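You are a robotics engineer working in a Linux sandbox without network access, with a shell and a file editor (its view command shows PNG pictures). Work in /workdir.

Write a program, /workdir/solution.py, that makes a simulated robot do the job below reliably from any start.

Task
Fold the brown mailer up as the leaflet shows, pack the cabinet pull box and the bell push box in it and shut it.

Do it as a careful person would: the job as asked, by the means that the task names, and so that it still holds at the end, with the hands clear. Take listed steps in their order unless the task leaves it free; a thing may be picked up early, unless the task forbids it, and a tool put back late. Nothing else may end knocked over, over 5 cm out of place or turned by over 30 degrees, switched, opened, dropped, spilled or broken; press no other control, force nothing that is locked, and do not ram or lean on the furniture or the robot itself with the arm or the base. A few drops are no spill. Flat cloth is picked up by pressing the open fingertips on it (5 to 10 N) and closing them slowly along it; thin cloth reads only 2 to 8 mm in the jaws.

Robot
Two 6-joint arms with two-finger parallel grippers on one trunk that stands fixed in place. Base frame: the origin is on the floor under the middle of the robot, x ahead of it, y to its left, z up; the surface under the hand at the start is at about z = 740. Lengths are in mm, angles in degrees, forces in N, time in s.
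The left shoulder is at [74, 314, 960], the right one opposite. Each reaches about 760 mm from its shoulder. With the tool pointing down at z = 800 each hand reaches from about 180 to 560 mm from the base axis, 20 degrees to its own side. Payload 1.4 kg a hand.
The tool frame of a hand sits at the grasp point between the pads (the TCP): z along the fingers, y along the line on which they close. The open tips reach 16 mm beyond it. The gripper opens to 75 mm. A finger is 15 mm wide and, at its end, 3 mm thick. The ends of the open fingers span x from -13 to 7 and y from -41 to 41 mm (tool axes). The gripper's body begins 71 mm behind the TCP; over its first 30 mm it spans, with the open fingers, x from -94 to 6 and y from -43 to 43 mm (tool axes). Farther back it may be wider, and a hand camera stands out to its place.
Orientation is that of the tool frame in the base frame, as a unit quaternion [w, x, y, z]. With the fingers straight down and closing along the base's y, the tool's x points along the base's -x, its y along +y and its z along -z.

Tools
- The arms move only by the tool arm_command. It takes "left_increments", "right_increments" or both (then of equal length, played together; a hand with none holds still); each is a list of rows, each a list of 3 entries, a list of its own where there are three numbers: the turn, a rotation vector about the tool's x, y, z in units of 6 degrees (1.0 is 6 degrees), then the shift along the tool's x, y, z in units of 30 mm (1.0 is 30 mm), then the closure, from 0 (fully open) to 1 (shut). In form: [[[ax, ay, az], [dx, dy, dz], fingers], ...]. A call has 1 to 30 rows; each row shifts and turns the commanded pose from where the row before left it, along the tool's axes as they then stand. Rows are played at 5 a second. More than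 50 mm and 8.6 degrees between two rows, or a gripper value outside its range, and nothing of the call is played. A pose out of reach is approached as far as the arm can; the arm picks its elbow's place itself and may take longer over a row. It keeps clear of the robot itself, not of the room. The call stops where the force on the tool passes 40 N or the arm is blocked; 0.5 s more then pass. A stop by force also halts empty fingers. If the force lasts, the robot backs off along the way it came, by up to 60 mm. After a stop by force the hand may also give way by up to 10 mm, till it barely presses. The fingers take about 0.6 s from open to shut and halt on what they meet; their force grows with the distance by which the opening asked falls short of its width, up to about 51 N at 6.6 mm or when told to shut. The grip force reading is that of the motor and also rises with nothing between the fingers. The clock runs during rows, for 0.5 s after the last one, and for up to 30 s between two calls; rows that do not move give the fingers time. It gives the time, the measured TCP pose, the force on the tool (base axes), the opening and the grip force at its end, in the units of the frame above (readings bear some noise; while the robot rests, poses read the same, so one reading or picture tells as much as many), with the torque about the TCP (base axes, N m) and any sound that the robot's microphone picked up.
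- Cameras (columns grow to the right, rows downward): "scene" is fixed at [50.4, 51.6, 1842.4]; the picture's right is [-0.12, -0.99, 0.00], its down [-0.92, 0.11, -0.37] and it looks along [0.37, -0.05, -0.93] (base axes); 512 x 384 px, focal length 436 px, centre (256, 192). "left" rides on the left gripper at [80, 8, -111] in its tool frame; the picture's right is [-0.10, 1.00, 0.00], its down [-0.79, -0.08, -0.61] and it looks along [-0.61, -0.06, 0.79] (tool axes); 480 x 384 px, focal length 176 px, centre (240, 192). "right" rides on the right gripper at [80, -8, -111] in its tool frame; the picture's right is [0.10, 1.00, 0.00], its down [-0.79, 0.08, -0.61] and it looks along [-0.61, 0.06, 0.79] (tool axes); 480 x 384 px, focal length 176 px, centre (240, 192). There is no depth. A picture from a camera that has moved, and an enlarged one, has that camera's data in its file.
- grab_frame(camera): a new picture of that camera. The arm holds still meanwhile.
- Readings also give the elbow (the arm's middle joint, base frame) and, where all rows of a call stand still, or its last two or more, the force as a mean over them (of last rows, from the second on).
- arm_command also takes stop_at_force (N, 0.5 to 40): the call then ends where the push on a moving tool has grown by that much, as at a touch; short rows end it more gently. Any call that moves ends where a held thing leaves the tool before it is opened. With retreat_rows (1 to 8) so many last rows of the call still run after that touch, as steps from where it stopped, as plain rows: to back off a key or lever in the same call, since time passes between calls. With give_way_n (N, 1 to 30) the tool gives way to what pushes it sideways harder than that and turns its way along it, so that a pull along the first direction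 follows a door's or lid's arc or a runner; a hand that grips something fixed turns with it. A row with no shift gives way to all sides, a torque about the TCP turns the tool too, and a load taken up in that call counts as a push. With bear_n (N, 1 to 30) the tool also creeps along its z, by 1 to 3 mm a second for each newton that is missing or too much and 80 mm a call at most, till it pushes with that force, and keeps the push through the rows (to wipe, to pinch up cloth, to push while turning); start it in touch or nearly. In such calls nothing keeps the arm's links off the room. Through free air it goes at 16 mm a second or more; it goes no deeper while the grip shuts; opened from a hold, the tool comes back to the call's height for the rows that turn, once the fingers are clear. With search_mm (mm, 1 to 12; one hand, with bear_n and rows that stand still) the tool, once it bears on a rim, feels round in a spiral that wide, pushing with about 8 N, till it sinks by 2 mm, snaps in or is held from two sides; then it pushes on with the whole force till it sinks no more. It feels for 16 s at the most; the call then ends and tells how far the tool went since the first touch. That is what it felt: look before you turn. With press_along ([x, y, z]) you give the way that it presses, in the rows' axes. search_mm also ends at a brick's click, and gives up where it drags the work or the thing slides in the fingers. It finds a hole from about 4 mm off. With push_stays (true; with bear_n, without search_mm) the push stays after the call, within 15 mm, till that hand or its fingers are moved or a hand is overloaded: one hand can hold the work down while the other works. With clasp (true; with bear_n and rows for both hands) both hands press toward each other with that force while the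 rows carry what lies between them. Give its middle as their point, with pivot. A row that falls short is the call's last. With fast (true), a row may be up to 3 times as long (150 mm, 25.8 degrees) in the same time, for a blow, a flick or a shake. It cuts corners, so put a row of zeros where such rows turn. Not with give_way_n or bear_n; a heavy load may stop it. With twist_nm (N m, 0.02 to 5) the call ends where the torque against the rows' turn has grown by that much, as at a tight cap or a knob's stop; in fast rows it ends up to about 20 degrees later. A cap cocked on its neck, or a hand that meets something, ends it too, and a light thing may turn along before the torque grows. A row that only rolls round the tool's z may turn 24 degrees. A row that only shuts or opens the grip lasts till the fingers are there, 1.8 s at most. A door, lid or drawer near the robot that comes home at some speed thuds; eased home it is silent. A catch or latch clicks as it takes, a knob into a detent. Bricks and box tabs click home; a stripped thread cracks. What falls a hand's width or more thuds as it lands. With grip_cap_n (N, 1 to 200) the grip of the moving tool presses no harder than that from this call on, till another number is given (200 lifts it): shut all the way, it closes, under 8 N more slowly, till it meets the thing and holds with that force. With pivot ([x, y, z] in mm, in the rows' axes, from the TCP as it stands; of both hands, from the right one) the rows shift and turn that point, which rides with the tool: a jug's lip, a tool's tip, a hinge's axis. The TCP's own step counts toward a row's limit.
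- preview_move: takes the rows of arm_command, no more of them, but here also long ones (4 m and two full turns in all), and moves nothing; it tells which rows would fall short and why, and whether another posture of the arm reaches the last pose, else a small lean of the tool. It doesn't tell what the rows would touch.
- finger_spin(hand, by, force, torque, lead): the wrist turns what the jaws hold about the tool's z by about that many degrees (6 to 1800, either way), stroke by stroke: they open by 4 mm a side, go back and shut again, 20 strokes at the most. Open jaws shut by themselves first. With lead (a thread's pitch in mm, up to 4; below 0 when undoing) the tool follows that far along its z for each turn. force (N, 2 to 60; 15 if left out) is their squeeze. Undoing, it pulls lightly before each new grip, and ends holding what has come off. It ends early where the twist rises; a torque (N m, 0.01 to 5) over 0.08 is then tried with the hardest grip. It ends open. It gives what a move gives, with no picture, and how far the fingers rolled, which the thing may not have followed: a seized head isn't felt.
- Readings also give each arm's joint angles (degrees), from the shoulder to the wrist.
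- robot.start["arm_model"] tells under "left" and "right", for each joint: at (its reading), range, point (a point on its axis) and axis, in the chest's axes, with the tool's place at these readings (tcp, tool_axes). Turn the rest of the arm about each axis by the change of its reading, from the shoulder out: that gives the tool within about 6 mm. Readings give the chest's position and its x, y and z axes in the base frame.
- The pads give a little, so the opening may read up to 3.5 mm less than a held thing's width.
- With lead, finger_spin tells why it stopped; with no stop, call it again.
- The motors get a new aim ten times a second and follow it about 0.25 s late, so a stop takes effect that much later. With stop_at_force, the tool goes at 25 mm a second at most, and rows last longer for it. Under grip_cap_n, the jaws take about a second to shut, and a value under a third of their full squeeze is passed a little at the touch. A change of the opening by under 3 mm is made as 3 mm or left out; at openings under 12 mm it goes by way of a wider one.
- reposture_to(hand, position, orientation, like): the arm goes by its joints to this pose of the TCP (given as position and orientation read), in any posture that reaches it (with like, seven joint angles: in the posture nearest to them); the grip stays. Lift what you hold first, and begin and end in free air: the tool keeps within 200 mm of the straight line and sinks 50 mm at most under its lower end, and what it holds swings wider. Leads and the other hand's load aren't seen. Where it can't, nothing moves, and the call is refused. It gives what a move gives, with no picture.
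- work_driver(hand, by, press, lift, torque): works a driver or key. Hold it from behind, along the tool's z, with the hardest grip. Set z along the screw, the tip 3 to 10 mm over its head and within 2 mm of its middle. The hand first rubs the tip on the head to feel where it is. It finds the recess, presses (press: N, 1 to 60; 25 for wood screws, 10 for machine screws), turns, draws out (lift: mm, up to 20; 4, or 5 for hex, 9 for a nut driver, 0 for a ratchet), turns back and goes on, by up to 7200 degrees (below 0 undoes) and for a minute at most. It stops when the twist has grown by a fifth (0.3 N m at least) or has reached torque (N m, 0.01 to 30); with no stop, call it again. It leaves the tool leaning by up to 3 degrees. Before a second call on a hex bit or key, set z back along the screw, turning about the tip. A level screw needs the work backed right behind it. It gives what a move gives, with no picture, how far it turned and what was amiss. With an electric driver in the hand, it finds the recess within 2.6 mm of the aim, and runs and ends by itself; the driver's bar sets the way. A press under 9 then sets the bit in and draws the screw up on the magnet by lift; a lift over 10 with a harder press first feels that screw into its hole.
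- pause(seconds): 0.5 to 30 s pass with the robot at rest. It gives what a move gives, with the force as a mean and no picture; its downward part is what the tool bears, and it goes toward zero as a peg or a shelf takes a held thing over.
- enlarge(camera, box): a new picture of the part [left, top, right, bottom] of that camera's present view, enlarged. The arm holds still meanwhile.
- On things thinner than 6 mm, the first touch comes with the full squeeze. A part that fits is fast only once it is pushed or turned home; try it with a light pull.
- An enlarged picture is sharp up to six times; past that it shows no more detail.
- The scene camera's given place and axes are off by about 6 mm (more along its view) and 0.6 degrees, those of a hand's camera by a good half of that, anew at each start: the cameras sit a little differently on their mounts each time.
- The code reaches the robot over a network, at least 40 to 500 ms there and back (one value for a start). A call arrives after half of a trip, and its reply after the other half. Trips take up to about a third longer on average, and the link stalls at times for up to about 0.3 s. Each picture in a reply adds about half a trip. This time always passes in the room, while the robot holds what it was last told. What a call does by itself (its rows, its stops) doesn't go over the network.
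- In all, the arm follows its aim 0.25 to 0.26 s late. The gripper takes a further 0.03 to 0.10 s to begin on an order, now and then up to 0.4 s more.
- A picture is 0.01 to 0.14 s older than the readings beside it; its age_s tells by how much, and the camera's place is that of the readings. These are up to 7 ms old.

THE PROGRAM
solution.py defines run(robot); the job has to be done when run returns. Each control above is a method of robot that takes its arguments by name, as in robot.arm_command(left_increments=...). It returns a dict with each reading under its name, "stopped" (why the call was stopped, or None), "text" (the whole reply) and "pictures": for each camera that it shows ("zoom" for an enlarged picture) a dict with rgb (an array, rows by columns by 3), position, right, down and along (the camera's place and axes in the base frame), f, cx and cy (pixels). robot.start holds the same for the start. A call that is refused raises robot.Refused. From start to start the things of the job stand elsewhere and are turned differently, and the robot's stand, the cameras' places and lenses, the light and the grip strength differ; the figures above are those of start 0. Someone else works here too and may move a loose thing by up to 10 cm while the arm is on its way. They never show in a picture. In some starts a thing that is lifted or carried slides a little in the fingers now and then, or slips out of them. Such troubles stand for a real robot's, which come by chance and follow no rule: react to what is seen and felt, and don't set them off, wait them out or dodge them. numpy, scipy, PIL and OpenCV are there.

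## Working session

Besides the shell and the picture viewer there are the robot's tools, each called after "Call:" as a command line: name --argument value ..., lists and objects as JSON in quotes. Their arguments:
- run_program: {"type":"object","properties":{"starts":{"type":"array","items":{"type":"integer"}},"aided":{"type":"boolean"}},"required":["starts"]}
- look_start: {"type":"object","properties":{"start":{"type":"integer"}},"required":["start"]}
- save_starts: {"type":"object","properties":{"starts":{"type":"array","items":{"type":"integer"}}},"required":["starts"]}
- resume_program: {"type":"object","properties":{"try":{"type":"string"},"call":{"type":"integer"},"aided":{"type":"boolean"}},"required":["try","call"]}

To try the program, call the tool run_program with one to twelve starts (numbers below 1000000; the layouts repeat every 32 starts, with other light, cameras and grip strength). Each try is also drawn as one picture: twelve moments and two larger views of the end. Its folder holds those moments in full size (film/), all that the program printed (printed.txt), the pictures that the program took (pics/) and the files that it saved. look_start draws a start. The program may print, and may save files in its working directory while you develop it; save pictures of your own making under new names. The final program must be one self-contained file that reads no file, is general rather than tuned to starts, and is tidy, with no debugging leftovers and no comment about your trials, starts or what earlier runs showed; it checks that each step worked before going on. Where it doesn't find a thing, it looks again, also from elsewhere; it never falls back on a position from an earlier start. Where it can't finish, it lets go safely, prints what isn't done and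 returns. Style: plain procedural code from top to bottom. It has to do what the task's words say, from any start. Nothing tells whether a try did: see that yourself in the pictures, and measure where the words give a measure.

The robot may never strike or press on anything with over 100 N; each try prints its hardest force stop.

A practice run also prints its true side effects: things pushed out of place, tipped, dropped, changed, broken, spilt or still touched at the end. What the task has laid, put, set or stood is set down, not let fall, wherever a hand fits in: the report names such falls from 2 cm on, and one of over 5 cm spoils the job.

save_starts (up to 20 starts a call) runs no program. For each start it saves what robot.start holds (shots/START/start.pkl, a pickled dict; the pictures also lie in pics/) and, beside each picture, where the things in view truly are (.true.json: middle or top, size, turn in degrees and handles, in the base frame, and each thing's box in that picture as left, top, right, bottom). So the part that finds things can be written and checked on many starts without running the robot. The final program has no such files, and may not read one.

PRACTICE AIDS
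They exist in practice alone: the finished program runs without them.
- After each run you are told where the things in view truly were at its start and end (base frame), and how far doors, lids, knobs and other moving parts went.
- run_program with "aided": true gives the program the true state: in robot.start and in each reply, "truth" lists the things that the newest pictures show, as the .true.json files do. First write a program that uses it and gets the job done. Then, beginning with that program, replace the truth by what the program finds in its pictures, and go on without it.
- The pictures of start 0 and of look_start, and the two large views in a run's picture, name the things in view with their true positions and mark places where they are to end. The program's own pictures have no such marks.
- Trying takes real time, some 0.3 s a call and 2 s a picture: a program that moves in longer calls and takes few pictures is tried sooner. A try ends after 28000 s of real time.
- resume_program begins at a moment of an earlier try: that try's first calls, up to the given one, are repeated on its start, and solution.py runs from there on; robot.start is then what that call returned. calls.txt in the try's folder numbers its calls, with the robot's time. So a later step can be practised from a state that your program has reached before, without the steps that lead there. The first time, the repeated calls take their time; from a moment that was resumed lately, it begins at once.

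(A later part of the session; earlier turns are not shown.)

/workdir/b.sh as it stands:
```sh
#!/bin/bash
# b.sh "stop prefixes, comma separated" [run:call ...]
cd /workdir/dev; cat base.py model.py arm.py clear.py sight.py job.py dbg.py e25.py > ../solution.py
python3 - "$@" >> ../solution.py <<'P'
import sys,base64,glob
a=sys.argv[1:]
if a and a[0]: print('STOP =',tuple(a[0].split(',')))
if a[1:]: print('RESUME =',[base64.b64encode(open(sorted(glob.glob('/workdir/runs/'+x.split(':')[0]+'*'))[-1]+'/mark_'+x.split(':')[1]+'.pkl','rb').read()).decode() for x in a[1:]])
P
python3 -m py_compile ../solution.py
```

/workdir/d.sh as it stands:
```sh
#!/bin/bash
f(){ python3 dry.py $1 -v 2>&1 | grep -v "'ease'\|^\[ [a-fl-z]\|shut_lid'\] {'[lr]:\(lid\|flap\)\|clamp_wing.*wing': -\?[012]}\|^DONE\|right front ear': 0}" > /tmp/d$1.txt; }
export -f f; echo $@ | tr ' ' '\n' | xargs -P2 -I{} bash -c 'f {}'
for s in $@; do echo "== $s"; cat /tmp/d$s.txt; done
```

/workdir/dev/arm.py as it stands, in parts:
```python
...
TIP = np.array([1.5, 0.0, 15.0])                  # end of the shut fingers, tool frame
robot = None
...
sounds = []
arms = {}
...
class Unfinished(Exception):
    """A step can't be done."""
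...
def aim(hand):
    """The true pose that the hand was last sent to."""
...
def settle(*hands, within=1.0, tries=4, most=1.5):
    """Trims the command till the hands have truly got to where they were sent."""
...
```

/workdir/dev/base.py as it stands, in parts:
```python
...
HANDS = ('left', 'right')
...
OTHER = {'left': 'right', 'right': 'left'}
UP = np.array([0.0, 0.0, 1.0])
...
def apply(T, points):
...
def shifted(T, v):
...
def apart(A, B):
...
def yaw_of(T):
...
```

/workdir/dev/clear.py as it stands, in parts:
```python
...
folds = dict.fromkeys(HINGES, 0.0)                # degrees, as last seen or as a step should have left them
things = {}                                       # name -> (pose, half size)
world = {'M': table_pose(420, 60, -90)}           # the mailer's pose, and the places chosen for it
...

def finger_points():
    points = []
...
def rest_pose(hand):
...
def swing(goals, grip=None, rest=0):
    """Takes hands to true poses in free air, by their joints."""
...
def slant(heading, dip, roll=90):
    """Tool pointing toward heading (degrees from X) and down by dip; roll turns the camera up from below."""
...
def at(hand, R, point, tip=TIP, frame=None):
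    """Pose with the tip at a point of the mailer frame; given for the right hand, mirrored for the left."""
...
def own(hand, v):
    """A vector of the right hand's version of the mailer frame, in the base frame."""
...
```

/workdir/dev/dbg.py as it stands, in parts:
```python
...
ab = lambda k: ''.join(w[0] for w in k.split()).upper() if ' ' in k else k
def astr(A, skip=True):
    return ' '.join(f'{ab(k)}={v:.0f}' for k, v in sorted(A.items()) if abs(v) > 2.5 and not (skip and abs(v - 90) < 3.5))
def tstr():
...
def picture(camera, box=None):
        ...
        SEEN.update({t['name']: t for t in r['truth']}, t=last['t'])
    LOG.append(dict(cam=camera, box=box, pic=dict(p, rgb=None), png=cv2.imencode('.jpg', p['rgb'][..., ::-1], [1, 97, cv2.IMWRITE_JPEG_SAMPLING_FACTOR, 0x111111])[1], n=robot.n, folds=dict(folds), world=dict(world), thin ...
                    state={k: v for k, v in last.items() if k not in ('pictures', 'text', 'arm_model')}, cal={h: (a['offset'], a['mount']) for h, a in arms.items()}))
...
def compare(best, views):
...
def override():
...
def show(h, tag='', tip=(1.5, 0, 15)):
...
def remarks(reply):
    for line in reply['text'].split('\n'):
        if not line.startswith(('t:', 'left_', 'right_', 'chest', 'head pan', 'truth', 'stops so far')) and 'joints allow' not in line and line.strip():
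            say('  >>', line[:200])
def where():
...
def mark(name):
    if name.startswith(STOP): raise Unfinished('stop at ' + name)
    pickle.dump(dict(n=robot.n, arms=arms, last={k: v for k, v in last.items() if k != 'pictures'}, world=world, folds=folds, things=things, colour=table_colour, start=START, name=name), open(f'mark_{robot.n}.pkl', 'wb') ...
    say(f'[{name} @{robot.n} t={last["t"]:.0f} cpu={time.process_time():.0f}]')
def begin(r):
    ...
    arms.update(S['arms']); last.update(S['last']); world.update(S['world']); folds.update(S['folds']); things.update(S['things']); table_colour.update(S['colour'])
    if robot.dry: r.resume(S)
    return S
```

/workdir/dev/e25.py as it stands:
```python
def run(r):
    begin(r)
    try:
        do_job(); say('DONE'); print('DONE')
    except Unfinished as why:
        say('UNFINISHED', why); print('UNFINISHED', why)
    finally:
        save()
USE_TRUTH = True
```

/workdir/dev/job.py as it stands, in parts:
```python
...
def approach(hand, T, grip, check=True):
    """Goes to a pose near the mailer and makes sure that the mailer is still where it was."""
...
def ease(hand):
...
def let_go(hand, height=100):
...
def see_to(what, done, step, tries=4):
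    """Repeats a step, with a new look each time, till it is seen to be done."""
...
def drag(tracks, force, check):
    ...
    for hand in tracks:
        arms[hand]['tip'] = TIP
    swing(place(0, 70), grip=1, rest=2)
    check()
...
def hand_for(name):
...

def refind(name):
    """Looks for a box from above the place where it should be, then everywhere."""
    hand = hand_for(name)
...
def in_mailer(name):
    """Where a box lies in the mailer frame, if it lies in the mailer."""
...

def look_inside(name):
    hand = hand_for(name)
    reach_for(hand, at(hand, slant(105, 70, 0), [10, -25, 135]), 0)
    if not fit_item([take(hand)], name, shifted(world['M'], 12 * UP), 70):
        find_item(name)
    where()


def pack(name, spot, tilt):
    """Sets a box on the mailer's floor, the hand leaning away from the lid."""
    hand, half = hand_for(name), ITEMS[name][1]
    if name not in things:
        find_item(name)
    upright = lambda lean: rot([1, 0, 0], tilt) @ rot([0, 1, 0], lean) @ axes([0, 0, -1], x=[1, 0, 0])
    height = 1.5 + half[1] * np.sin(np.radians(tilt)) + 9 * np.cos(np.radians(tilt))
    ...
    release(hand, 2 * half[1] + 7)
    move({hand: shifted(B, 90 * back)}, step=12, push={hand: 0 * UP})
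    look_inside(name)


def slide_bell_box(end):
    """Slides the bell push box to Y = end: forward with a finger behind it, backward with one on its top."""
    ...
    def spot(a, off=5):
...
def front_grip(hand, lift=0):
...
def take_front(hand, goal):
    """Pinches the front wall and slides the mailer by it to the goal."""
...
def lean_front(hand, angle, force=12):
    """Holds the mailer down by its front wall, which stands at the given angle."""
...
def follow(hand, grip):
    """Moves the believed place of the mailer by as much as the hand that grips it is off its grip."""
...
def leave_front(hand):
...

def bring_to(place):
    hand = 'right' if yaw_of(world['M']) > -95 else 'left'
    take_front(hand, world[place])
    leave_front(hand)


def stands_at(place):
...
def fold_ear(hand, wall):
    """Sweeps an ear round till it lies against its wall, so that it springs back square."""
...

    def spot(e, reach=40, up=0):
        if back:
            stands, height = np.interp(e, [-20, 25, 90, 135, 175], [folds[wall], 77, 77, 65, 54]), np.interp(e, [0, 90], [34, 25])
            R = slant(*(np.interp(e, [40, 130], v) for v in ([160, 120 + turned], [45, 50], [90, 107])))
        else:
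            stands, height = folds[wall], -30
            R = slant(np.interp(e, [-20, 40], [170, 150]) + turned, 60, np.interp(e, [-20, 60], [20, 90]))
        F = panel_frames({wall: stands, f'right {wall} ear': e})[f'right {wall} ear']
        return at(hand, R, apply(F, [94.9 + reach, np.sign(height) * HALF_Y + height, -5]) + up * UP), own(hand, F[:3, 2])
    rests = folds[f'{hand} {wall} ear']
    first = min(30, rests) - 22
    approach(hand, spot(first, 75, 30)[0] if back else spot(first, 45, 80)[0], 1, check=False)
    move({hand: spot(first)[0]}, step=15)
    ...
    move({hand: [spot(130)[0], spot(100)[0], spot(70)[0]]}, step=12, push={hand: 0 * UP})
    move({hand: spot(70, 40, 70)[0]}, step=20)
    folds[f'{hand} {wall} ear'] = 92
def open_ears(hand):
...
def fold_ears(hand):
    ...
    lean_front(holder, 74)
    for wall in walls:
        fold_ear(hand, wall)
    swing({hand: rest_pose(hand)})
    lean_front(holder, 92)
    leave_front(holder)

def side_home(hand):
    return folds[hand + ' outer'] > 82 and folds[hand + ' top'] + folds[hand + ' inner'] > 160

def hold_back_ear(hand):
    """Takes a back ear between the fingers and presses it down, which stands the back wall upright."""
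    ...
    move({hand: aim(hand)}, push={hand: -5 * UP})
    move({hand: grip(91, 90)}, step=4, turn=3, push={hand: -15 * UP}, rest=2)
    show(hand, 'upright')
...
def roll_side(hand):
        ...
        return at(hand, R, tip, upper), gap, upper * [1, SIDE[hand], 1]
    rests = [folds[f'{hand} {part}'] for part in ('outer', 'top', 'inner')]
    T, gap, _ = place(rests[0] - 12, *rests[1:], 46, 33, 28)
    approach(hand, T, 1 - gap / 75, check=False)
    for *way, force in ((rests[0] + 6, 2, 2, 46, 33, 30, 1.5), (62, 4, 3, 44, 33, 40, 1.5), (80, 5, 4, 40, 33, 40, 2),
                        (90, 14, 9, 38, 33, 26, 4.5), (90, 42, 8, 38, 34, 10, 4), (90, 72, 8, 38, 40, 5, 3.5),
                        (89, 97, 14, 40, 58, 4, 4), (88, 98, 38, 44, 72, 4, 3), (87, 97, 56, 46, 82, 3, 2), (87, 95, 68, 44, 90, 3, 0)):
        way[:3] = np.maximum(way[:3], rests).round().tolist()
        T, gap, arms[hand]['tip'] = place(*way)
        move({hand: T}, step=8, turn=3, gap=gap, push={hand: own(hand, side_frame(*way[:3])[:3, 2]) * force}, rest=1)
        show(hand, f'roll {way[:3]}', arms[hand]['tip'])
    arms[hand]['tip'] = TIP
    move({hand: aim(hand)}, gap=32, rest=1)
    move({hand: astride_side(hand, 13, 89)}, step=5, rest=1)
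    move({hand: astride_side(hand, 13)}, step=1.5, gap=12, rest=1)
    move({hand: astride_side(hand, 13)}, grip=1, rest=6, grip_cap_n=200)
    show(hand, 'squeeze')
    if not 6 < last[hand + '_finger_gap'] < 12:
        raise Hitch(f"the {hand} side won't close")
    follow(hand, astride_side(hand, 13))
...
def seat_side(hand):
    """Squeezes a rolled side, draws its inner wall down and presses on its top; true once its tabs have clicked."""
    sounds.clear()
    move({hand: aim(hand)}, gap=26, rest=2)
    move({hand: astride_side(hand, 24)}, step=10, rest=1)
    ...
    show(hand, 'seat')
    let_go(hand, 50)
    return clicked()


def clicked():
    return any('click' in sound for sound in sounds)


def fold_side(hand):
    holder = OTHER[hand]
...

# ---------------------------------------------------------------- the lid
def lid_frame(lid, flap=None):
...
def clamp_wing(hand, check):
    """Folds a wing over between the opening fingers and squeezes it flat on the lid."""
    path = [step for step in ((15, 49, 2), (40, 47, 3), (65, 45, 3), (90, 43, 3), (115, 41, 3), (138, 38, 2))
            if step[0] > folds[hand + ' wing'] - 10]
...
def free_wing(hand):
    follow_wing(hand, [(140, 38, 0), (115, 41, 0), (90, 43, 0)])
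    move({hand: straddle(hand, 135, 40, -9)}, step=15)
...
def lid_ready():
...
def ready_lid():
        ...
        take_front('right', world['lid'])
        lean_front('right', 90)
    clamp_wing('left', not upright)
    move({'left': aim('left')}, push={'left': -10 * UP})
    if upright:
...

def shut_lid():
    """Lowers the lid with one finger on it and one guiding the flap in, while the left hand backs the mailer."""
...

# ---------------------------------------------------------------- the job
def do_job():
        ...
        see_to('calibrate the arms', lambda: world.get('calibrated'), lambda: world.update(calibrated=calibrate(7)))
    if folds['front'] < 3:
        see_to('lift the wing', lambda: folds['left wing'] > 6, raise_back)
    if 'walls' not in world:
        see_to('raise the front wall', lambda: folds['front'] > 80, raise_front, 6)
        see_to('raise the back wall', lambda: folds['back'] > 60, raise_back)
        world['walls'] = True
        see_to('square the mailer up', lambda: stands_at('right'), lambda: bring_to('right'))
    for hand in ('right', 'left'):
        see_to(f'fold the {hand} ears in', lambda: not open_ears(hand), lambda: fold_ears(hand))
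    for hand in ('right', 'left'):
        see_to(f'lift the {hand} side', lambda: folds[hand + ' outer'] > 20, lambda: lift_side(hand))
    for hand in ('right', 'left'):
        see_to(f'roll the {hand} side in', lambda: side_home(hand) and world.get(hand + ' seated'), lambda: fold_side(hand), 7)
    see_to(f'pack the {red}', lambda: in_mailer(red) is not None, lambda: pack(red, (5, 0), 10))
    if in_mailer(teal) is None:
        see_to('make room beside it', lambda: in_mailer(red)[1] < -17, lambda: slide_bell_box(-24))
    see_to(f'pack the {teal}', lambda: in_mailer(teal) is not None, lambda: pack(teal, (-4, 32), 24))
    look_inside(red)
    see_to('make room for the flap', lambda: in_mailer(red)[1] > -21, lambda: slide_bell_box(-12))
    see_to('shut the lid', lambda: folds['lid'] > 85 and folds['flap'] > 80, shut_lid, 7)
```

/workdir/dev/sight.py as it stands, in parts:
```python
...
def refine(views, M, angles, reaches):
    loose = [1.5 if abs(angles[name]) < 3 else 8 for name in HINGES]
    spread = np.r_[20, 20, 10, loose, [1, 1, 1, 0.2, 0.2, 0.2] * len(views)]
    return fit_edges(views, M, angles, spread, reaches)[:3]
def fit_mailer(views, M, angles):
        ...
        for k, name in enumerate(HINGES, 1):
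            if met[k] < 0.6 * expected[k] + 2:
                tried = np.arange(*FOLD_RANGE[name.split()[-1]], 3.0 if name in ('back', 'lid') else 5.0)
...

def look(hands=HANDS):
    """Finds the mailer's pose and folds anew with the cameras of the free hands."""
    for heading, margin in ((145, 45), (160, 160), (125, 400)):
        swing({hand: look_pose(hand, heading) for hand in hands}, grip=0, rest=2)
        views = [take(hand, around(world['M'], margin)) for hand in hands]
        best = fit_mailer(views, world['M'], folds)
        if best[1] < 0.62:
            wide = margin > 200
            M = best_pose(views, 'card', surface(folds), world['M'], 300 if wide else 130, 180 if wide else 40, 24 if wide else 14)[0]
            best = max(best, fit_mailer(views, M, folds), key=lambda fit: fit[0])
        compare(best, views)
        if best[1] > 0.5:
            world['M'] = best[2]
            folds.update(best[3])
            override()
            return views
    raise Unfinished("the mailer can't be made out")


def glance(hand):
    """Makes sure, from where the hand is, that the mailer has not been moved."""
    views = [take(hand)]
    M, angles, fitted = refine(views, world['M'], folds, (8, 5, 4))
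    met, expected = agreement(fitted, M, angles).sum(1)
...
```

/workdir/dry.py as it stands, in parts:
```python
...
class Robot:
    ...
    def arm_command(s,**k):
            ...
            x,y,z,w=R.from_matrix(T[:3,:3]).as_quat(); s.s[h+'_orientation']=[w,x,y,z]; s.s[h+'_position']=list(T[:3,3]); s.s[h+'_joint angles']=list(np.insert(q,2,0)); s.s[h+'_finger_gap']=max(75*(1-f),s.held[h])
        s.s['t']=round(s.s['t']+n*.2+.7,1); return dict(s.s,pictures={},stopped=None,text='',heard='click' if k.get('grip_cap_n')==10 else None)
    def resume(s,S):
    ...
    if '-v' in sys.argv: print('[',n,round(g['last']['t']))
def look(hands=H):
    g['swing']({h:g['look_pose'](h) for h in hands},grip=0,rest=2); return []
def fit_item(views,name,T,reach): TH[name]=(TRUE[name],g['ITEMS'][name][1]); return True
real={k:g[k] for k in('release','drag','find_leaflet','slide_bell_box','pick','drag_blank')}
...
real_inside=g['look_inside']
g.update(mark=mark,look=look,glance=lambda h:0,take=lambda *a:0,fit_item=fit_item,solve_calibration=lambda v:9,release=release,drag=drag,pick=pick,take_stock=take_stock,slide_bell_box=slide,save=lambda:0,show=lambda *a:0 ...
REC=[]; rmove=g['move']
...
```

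```bash
cd /workdir/dev; cp job.py job_056.py; cp sight.py sight_056.py; python3 - <<'P'
import re
s=open('job.py').read()
def rep(a,b,n=1):
    global s
    assert s.count(a)==n,(a,s.count(a))
    s=s.replace(a,b)

# --- D: items
rep('''def look_inside(name):
    hand = hand_for(name)
    reach_for(hand, at(hand, slant(105, 70, 0), [10, -25, 135]), 0)
    if not fit_item([take(hand)], name, shifted(world['M'], 12 * UP), 70):
        find_item(name)
    where()
''','''def look_inside(*names):
    reach_for('right', at('right', slant(130, 70, -100), [7, -41, 114]), 0)
    views = [take('right')]
    for name in names:
        if not fit_item(views, name, shifted(world['M'], 12 * UP), 70):
            find_item(name)
    where()
''')
rep('''    if name not in things:
        find_item(name)
    upright = lambda''','''    refind(name)
    upright = lambda''')
rep('''    move({hand: shifted(B, 90 * back)}, step=12, push={hand: 0 * UP})
    look_inside(name)''','''    move({hand: shifted(B, 90 * back)}, step=12, push={hand: 0 * UP})
    swing({hand: rest_pose(hand)}, grip=0)
    look_inside(name, *(other for other in ITEMS if in_mailer(other) is not None))''')

# --- A: walls
rep('''def bring_to(place):
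    hand = 'right' if yaw_of(world['M']) > -95 else 'left'
    take_front(hand, world[place])
    leave_front(hand)
''','''def bring_to(place):
    hand = 'right' if yaw_of(world['M']) > -95 else 'left'
    take_front(hand, world[place])
    lean_front(hand, 87)
    leave_front(hand)
''')
rep('''    lean_front(holder, 92)
    leave_front(holder)''','''    lean_front(holder, 87)
    leave_front(holder)''')
rep('''    lean_front(holder, 92)
    for *way''','''    lean_front(holder, 87)
    for *way''')
rep("move({hand: grip(91, 90)}, step=4, turn=3, push={hand: -15 * UP}, rest=2)","move({hand: grip(88, 90)}, step=4, turn=3, push={hand: -10 * UP}, rest=2)")
rep('''    return folds[hand + ' outer'] > 82 and folds[hand + ' top'] + folds[hand + ' inner'] > 160''','''    return folds[hand + ' outer'] > 80''')

# --- G: ears
rep('''    def spot(e, reach=40, up=0):
        if back:
            stands, height = np.interp(e, [-20, 25, 90, 135, 175], [folds[wall], 77, 77, 65, 54]), np.interp(e, [0, 90], [34, 25])
            R = slant(*(np.interp(e, [40, 130], v) for v in ([160, 120 + turned], [45, 50], [90, 107])))
        else:
            stands, height = folds[wall], -30
            R = slant(np.interp(e, [-20, 40], [170, 150]) + turned, 60, np.interp(e, [-20, 60], [20, 90]))
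        F = panel_frames({wall: stands, f'right {wall} ear': e})[f'right {wall} ear']
        return at(hand, R, apply(F, [94.9 + reach, np.sign(height) * HALF_Y + height, -5]) + up * UP), own(hand, F[:3, 2])
    rests = folds[f'{hand} {wall} ear']
    first = min(30, rests) - 22
    approach(hand, spot(first, 75, 30)[0] if back else spot(first, 45, 80)[0], 1, check=False)''',
'''    def spot(e, out=0, up=0):
        if back:
            stands = np.interp(e, [-20, 25, 90, 135, 175], [folds[wall], *[min(folds[wall] + 10, 80)] * 2, 65, 54])
            reach, height = np.interp(e, [20, 66, 130], [49, 42, 40]), np.interp(e, [0, 66, 130], [15, 17, 25])
            R = slant(*(np.interp(e, [40, 130], v) for v in ([160, 120 + turned], [45, 50], [90, 107])))
        else:
            stands, reach, height = folds[wall], 40, -30
            R = slant(np.interp(e, [-20, 40], [170, 150]) + turned, 60, np.interp(e, [-20, 60], [20, 90]))
        F = panel_frames({wall: stands, f'right {wall} ear': e})[f'right {wall} ear']
        return at(hand, R, apply(F, [94.9 + reach + out, np.sign(height) * HALF_Y + height, -5]) + up * UP), own(hand, F[:3, 2])
    rests = folds[f'{hand} {wall} ear']
    first = min(30, rests) - 22
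    approach(hand, spot(first, 28, 35)[0] if back else spot(first, 5, 80)[0], 1, check=False)''')
rep("move({hand: spot(70, 40, 70)[0]}, step=20)","move({hand: spot(70, 0, 70)[0]}, step=20)")
rep('''    for wall in walls:
        fold_ear(hand, wall)''','''    for wall in walls:
        follow(holder, front_grip(holder))
        fold_ear(hand, wall)''')

# --- B: roll
a=s.index("    rests = [folds[f'{hand} {part}'] for part in ('outer', 'top', 'inner')]"); b=s.index("    arms[hand]['tip'] = TIP\n    move({hand: aim(hand)}, gap=32")
s=s[:a]+'''    rests = [folds[f'{hand} {part}'] for part in ('outer', 'top', 'inner')]
    curled = rests[1] + rests[2] > 50
    if curled:
        rise = [(outer, 35, 45, 36, max(25, outer - 35), 0, 3) for outer in (rests[0] - 14, rests[0] + 5, 70, 88)]
    else:
        rise = [(rests[0] - 12, *rests[1:], 46, 33, 28, 0)]
    ways = [(rests[0] + 6, 2, 2, 46, 33, 30, 1.5), (62, 4, 3, 44, 33, 40, 1.5), (80, 5, 4, 40, 33, 40, 2),
            (90, 14, 9, 38, 33, 26, 4.5), (90, 42, 8, 38, 34, 10, 4), (90, 72, 8, 38, 40, 5, 3.5),
            (89, 97, 14, 40, 58, 4, 4), (88, 98, 38, 44, 72, 4, 3), (87, 97, 56, 46, 82, 3, 2), (87, 95, 68, 44, 90, 3, 0)]
    ways = [(*np.maximum(way[:3], [rests[0], rests[1], min(rests[2], 50)]), *way[3:]) for way in ways[6 * curled:]]
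    T, gap, _ = place(*rise[0][:6])
    approach(hand, T, 1 - gap / 75, check=False)
    for *way, force in rise[1:] + ways:
        T, gap, arms[hand]['tip'] = place(*way)
        normal = side_frame(*way[:1 if way[5] == 0 else 3])[:3, 2]
        move({hand: T}, step=8, turn=3, gap=gap, push={hand: own(hand, normal) * force}, rest=1)
        show(hand, f'roll {np.round(way[:3])}', arms[hand]['tip'])
'''+s[b:]

a=s.index("def fold_side(hand):"); b=s.index("# ---------------------------------------------------------------- the lid")
s=s[:a]+'''def close_side(hand):
    """Rolls a side in and seats it while the other hand holds the mailer down; true once its tabs have clicked."""
    holder = OTHER[hand]
    by_front = side_home(holder)
    if by_front:
        take_front(holder, world[hand])
        lean_front(holder, 88, 15)
    else:
        if not (stands_at(hand) and 85 < folds['front'] < 90.7):
            bring_to(hand)
            look()
        hold_back_ear(holder)
    sounds.clear()
    roll_side(hand)
    seat_side(hand)
    swing({hand: rest_pose(hand)})
    if by_front:
        leave_front(holder)
    else:
        ease(holder)
        move({holder: aim(holder)}, grip=0.5, rest=2)
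        let_go(holder)


def fold_side(hand):
    """Does what a side needs next; one that stands rolled in without having clicked is pressed down again."""
    if side_home(hand):
        approach(hand, astride_side(hand, 110), 0.6)
        move({hand: astride_side(hand, 75)}, step=15, rest=1)
        settle(hand)
        seat_side(hand)
    elif open_ears(hand):
        fold_ears(hand)
    elif folds[hand + ' outer'] < 20:
        lift_side(hand)
    else:
        world[hand + ' pressed'] = 0
        close_side(hand)


def side_seated(hand):
    return side_home(hand) and (clicked() or world.get(hand + ' pressed', 0) >= 3)


'''+s[b:]
rep('''    """Rolls a side in and seats it while the other hand holds the mailer down; true once its tabs have clicked."""''','''    """Rolls a side in and seats it while the other hand holds the mailer down."""''')
rep('''    """Squeezes a rolled side, draws its inner wall down and presses on its top; true once its tabs have clicked."""
    sounds.clear()
''','''    """Squeezes a rolled side, draws its inner wall down till its tabs click and presses on its top."""
    world[hand + ' pressed'] = world.get(hand + ' pressed', 0) + 1
''')
rep('''    let_go(hand, 50)
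    return clicked()
''','''    let_go(hand, 50)
''')
rep('''    return any('click' in sound for sound in sounds)''','''    return sum(sound.count('click') for sound in sounds) >= 2''')

# --- E
rep("((15, 49, 2), (40, 47, 3), (65, 45, 3), (90, 43, 3), (115, 41, 3), (138, 38, 2))","((15, 44, 2), (40, 42, 3), (65, 40, 3), (90, 40, 3), (115, 38, 3), (138, 36, 2))")
rep("follow_wing(hand, [(140, 38, 0), (115, 41, 0), (90, 43, 0)])","follow_wing(hand, [(140, 36, 0), (115, 39, 0), (90, 41, 0)])")
rep('''        lean_front('right', 90)
    clamp_wing('left', not upright)''','''        lean_front('right', 90)
        look(['left'])
    clamp_wing('left', not upright)''')

# --- F
a=s.index("def shut_lid():"); b=s.index("# ---------------------------------------------------------------- the job")
s=s[:a]+'''def on_lid(lid, dip):
    return astride_lid(apply(lid_frame(lid), [8, 247.6 - 32, -2.5]), -1, 75, dip)


def press_lid(start, force):
    """Presses the lid home with one finger of the right hand."""
    arms['right'].update(tip=np.array([5, -75 / 2, 15]), trim=np.zeros(6))
    move({'right': on_lid(start, 68)}, step=3, gap=75, rest=2)
    move({'right': [on_lid((start + 90) / 2, 72), on_lid(90, 75)]}, step=5, push={'right': -4 * UP}, rest=2)
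    move({'right': aim('right')}, push={'right': -force * UP}, rest=15)
    show('right', 'home')
    ease('right')
    move({'right': shifted(aim('right'), own('right', [0, -20, 70]))}, step=8)
    folds.update(lid=90, flap=90)


def tuck_lid():
    """Lowers the lid with one finger on it and one guiding the flap in, while the left hand backs the mailer."""
    lid, flap = folds['lid'], folds['flap']
    stop = lambda y, z: at('left', slant(180, 38, 0), [-3, y, z])
    nudge = lambda lid, flap: astride_lid(apply(lid_frame(lid, flap), [8, 247.6 + 32, -2.5]), 1, 37, 55)
    approach('right', shifted(nudge(lid, flap), 45 * UP), 1 - 37 / 75)
    arms['right']['tip'] = np.array([5, 37 / 2, 15])
    move({'right': shifted(nudge(lid, flap), 8 * UP)}, step=12, rest=1)
    settle('right')
    first = np.maximum((lid, flap), (47, 56))
    move({'right': [nudge(*w) for w in np.linspace((lid, flap), first, 4)]}, step=6, push={'right': -1 * UP}, rest=1)
    lid, flap = first
    folds.update(lid=lid, flap=flap)
    approach('left', stop(90, 100), 1, check=False)
    move({'left': stop(76, 52)}, step=12, rest=1)
    settle('left')
    move({'left': stop(68, 52)}, step=3, rest=1, push={'left': own('left', [0, -1, 0])})
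    for goal, force, down in (((48, 72), 3, 0), ((50, 88), 5, 1), ((52, 103), 6, 2), ((55, 115), 7, 3), ((62, 115), 7, 3), ((69, 112), 6, 3)):
        way = np.linspace((lid, flap), np.maximum(goal, first), 3)[1:]
        lid, flap = way[-1]
        push = own('right', lid_frame(lid, flap)[:3, 2]) * force - down * UP
        move({'right': [nudge(*w) for w in way], 'left': [aim('left')] * 2}, step=5, rest=1,
             push={'right': push, 'left': -0.8 * push * [1, 1, 0]})
        settle('right', within=3, tries=2, most=4)
        show('right', f'tuck {goal}')
    move({'right': nudge(72, 104), 'left': aim('left')}, step=3, push={'right': -3 * UP, 'left': 0 * UP}, rest=1)
    press_lid(74, 10)
    move({'left': [stop(80, 60), stop(85, 120)]}, step=15)


def shut_lid():
    """Does what the lid needs next."""
    if folds['lid'] > 72 and folds['flap'] > 80:
        approach('right', shifted(on_lid(folds['lid'], 68), 40 * UP), 0)
        press_lid(folds['lid'] - 3, 18)
    elif lid_ready():
        tuck_lid()
    else:
        ready_lid()


'''+s[b:]

a=s.index("    if folds['front'] < 3:\n        see_to('lift the wing'")
s=s[:a]+'''    if 'walls' not in world:
        loose.update(['left wing', 'front', 'left front ear', 'right front ear'])
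        if folds['front'] < 3:
            see_to('lift the wing', lambda: folds['left wing'] > 6, raise_back, 6)
        see_to('raise the front wall', lambda: folds['front'] > 80, raise_front, 8)
        loose.update(['back', 'lid', 'left back ear', 'right back ear'])
        see_to('raise the back wall', lambda: folds['back'] > 60, raise_back)
        world['walls'] = True
        see_to('square the mailer up', lambda: stands_at('right'), lambda: bring_to('right'))
    for hand in ('right', 'left'):
        see_to(f'fold the {hand} ears in', lambda: not open_ears(hand), lambda: fold_ears(hand))
    for hand in ('right', 'left'):
        if not world.get(hand + ' seated'):
            loose.add(hand + ' outer')
            see_to(f'lift the {hand} side', lambda: folds[hand + ' outer'] > 20, lambda: lift_side(hand))
    for hand in ('right', 'left'):
        if not world.get(hand + ' seated'):
            sounds.clear()
            loose.update([hand + ' top', hand + ' inner'])
            see_to(f'roll the {hand} side in', lambda: side_seated(hand), lambda: fold_side(hand), 7)
            world[hand + ' seated'] = True
            hold_fast(f'{hand} {part}' for part in ('outer', 'top', 'inner', 'front ear', 'back ear'))
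    hold_fast(['front', 'back'])
    see_to(f'pack the {red}', lambda: in_mailer(red) is not None, lambda: pack(red, (5, 0), 10), 6)
    if in_mailer(teal) is None:
        see_to('make room beside it', lambda: in_mailer(red)[1] < -17, lambda: slide_bell_box(-24))
    see_to(f'pack the {teal}', lambda: in_mailer(teal) is not None, lambda: pack(teal, (-4, 32), 24), 6)
    see_to('make room for the flap', lambda: in_mailer(red)[1] > -21, lambda: slide_bell_box(-12))
    loose.update(['flap', 'right wing'])
    see_to('shut the lid', lambda: folds['lid'] > 86 and folds['flap'] > 80, shut_lid, 8)
'''
open('job.py','w').write(s)

s=open('clear.py').read()
rep('''things = {} ''','''loose, fast = set(), set()                        # hinges that have been worked, and those that the tabs hold square
things = {} ''')
rep('''def finger_points():''','''def hold_fast(hinges):
    for name in hinges:
        fast.add(name)
        loose.discard(name)
        folds[name] = 90.0


def finger_points():''')
open('clear.py','w').write(s)

s=open('sight.py').read()
rep('''    loose = [1.5 if abs(angles[name]) < 3 else 8 for name in HINGES]
    spread = np.r_[20, 20, 10, loose,''','''    play = [0.4 if name in fast else 8 if name in loose and abs(angles[name]) > 3 else 1.5 for name in HINGES]
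    spread = np.r_[20, 20, 10, play,''')
rep("            if met[k] < 0.6 * expected[k] + 2:","            if name in loose and met[k] < 0.6 * expected[k] + 2:")
a=s.index("def look(hands=HANDS):"); b=s.index("def glance(hand):")
s=s[:a]+'''def look(hands=HANDS):
    """Finds the mailer's pose and folds anew from two views by the cameras of the free hands."""
    for heading, margin in ((145, 45), (160, 160), (125, 400)):
        views = []
        for turn in (0, 35)[:3 - len(hands)]:
            swing({hand: look_pose(hand, heading + turn) for hand in hands}, grip=0, rest=2)
            views += [take(hand, around(world['M'], margin)) for hand in hands]
        best = fit_mailer(views, world['M'], folds)
        if best[1] < 0.8:
            wide = margin > 200
            M = best_pose(views, 'card', surface(folds), world['M'], 300 if wide else 130, 180 if wide else 40, 24 if wide else 14)[0]
            if best[1] < 0.62 or apart(M, best[2])[0] > 12:
                best = max(best, fit_mailer(views, M, folds), key=lambda fit: fit[0])
        compare(best, views)
        if best[1] > 0.5:
            world['M'] = best[2]
            folds.update({name: angle for name, angle in best[3].items() if name not in fast})
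            override()
            return views
    raise Unfinished("the mailer can't be made out")


'''+s[b:]
open('sight.py','w').write(s)

s=open('dbg.py').read()
rep("""    return ' '.join(f'{ab(k)}={v:.0f}' for k, v in sorted(A.items()) if abs(v) > 2.5 and not (skip and abs(v - 90) < 3.5))""",
"""    return ' '.join(f'{ab(k)}={v:.{int(k in ("front", "back") and v > 80)}f}' for k, v in sorted(A.items()) if abs(v) > 2.5 and not (k in fast and abs(v - 90) < 7) and not (skip and abs(v - 90) < 3.5 and k not in ('front', 'back', 'lid')))""")
rep("folds=dict(folds), world=dict(world),","folds=dict(folds), loose=set(loose), fast=set(fast), world=dict(world),")
rep("world=world, folds=folds, things=things,","world=world, folds=folds, loose=loose, fast=fast, things=things,")
rep("    if robot.dry: r.resume(S)","""    loose.update(S.get('loose', ['left wing', 'front', 'back', 'lid'] + [h for h in HINGES if 'ear' in h])); fast.update(S.get('fast', []))
    if 'loose' not in S:
        for h in HANDS:
            if world.get(h + ' seated'): hold_fast(f'{h} {part}' for part in ('outer', 'top', 'inner', 'front ear', 'back ear'))
    if robot.dry: r.resume(S)""")
rep("'chest', 'head pan', 'truth'","'chest', 'head pan', 'truth'")
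open('dbg.py','w').write(s)
P
sed -i "s/heard='click' if/heard='click, click' if/" ../dry.py
python3 - <<'P'
s=open('/workdir/dry.py').read()
a=s.index('def look_inside(name):'); b=s.index('g.update(mark=')
s=s[:a]+s[b:]
s=s.replace('''def look(hands=H):
    g['swing']({h:g['look_pose'](h) for h in hands},grip=0,rest=2); return []''','''def look(hands=H):
    for turn in (0,35)[:3-len(hands)]: g['swing']({h:g['look_pose'](h,145+turn) for h in hands},grip=0,rest=2)
    return []''')
open('/workdir/dry.py','w').write(s)
P
cd ..; ./b.sh ""; ./d.sh 1 19 2>&1 | cut -c1-200; python3 - <<'P'
import json,glob
for s in range(32):
    TR={}
    for f in glob.glob(f'/workdir/shots/{s}/pics/*.true.json'):
        for t in json.load(open(f))['things']: TR[t['name']]=t
    print(s,[(k[:8],[round(v) for v in t['centre'][:2]]) for k,t in TR.items() if 'brown' not in k],end=' | ' if s%2==0 else '\n')
P
```

```text
== 1
   places [(410.0, 110.0, -56), (430.0, 10.0, -90), (442.0, 10.0, -92)]
   park cabinet pull box 180 24 -11
   park cabinet pull box 180 12 26
   park bell push box 180 0 37
   drag [410.  60.] -56 [-120.   92.] [135.   0.] -4
   drag [410. 110.] -56 [-120.   92.] [120. -92.] -30
   !! route right -7 106 19
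dry ok, t= 1139.6 calls 500
== 19
   places [(410.0, 110.0, -56), (430.0, 40.0, -101), (442.0, 10.0, -92)]
   park cabinet pull box 0 0 23
   park bell push box 0 0 28
   drag [395.  40.] -22 [60. 95.] [ 60. -95.] 50
   drag [410. 110.] -56 [-60. 190.] [120. -92.] -26
   !! route right -7 106 19
dry ok, t= 1149.9 calls 503
0 [('cabinet ', [642, 400]), ('bell pus', [364, -210])] | 1 [('cabinet ', [661, 276]), ('bell pus', [390, -476])]
2 [('cabinet ', [412, 451]), ('bell pus', [397, -181])] | 3 [('cabinet ', [350, 449]), ('bell pus', [419, -242])]
4 [('cabinet ', [639, 203]), ('bell pus', [473, -376])] | 5 [('cabinet ', [671, 368]), ('bell pus', [343, -254])]
6 [('cabinet ', [504, 332]), ('bell pus', [514, -380])] | 7 [('cabinet ', [403, 385]), ('bell pus', [436, -218])]
8 [('cabinet ', [446, 479]), ('bell pus', [307, -234])] | 9 [('cabinet ', [496, 420]), ('bell pus', [451, -295])]
10 [('cabinet ', [583, 377]), ('bell pus', [424, -368])] | 11 [('cabinet ', [390, 347]), ('bell pus', [494, -270])]
12 [('cabinet ', [443, 459]), ('bell pus', [337, -103]), ('leaflet', [719, -298])] | 13 [('cabinet ', [535, 366]), ('bell pus', [544, -178])]
14 [('cabinet ', [480, 256]), ('bell pus', [433, -315])] | 15 [('cabinet ', [473, 466]), ('bell pus', [520, -268]), ('leaflet', [726, -380])]
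16 [('cabinet ', [494, 274]), ('bell pus', [292, -315])] | 17 [('cabinet ', [329, 207]), ('bell pus', [370, -428])]
18 [('cabinet ', [467, 447]), ('bell pus', [505, -353])] | 19 [('cabinet ', [490, 279]), ('bell pus', [450, -348]), ('leaflet', [662, -449])]
20 [('cabinet ', [576, 367]), ('bell pus', [427, -357])] | 21 [('cabinet ', [473, 355]), ('bell pus', [286, -301])]
22 [('cabinet ', [297, 267]), ('bell pus', [401, -363])] | 23 [('cabinet ', [562, 427]), ('bell pus', [397, -279]), ('leaflet', [656, -279])]
24 [('cabinet ', [525, 218]), ('bell pus', [513, -238])] | 25 [('cabinet ', [558, 447]), ('bell pus', [427, -230])]
26 [('cabinet ', [465, 366]), ('bell pus', [315, -433])] | 27 [('cabinet ', [483, 303]), ('bell pus', [556, -218]), ('leaflet', [755, -404])]
28 [('cabinet ', [296, 257]), ('bell pus', [461, -389])] | 29 [('cabinet ', [418, 351]), ('bell pus', [342, -195])]
30 [('cabinet ', [277, 515]), ('bell pus', [386, -259])] | 31 [('cabinet ', [458, 506]), ('bell pus', [420, -311]), ('leaflet', [645, -328])]
```

```bash
cd /workdir; python3 - <<'P'
import cv2,glob,numpy as np,json
ims=[]
for s in range(32):
    f=glob.glob(f'shots/{s}/pics/*scene.png')[0]; im=cv2.imread(f); J=json.load(open(f[:-4]+'.json'))
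    # rectify to table plane: x 150..950, y -750..850
    xs=np.arange(950,150,-5.); ys=np.arange(850,-750,-5.)
    P=np.stack([*np.meshgrid(xs,ys,indexing='ij'),np.full((len(xs),len(ys)),745.)],-1)-J['position']
    q=P@np.array([J['right'],J['down'],J['along']]).T
    f_=J.get('f') or J.get('focal'); 
    u=(q[...,0]/q[...,2]*f_+256).astype(np.float32); v=(q[...,1]/q[...,2]*f_+192).astype(np.float32)
    r=cv2.remap(im,u,v,cv2.INTER_LINEAR); cv2.putText(r,str(s),(2,14),0,.5,(0,255,255),1)
    cv2.rectangle(r,(int((850-545)/5),int((950-450)/5)),(int((850-495)/5),int((950-310)/5)),(0,255,0),1)
    ims.append(r)
cv2.imwrite('pics/s.png',np.vstack([np.hstack(ims[i:i+4]) for i in range(0,32,4)]))
P
```

```text
(no output)
```

View /workdir/pics/s.png

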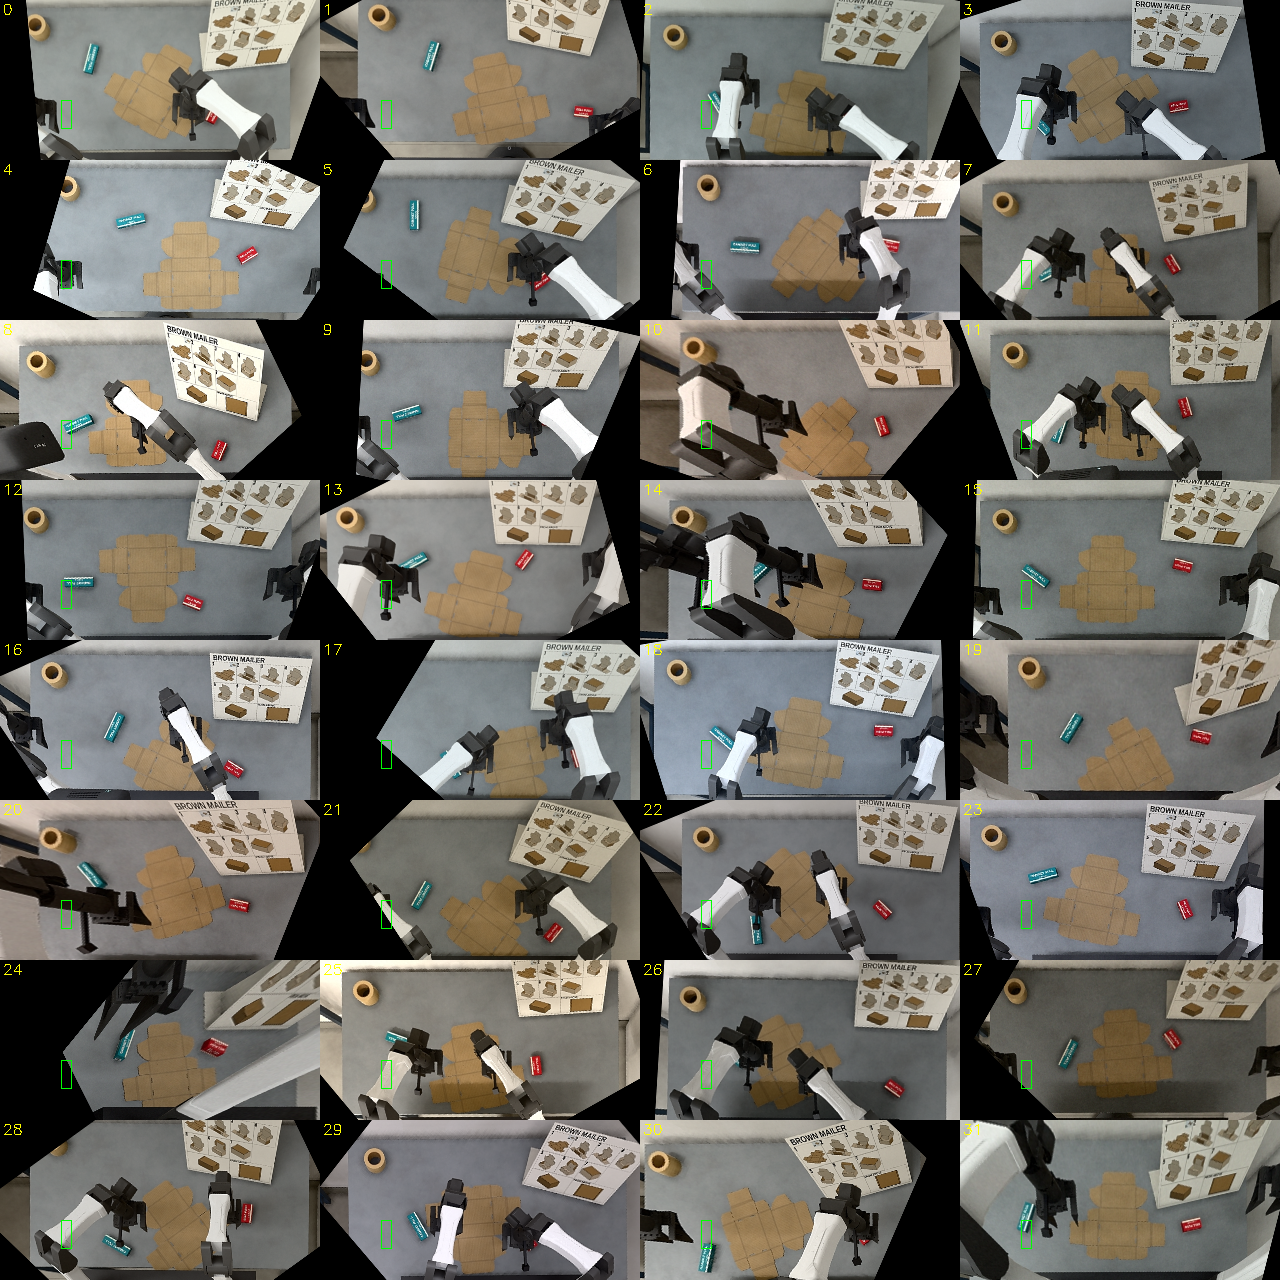

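```bash
cd /workdir; sed -i 's/^USE_TRUTH = True/USE_TRUTH = False/' dev/e25.py; ./b.sh ""; ./d.sh 8 30 2>&1 | cut -c1-200
```

```text
== 8
   places [(406.0, 182.0, -48), (430.0, 55.0, -106), (424.0, 2.0, -94)]
   park cabinet pull box 0 0 25
   park bell push box 180 0 42
   drag [406. 182.] -48 [-120.   92.] [120. -92.] 61
  !! raise the back wall ['raise_back'] arms,plate,jl,jr [499.  -1.   1.  19.] [  -7.  -19.  174.   -1.   49. -108.] 
   !! route right -3 106 20
  !! shut the lid ['fold_flap', 'ready_lid', 'shut_lid'] arms,plate,jl,jr [152. 101.  28.   2.]  [ 13.  37. 142. -86.  26. -89.]
  !! shut the lid ['fold_flap', 'ready_lid', 'shut_lid'] arms,plate,jl,jr [152. 101.  28.   2.]  [ 13.  37. 142. -86.  26. -89.]
dry ok, t= 1143.3 calls 491
== 30
   places [(406.0, 182.0, -48), (430.0, 25.0, -96), (442.0, 10.0, -92)]
   park cabinet pull box 180 0 25
   park bell push box 180 0 40
   drag [396. 239.] -111 [-120.  -92.] [120.  92.] 81
   drag [399. 192.] -61 [-120.   92.] [203.   0.] 42
   drag [406. 182.] -48 [-120.   92.] [120. -92.] -12
  !! raise the back wall ['raise_back'] arms,plate,jl,jr [499.  -1.   1.  19.] [  -7.  -19.  174.   -1.   50. -107.] 
dry ok, t= 1163.5 calls 513
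```

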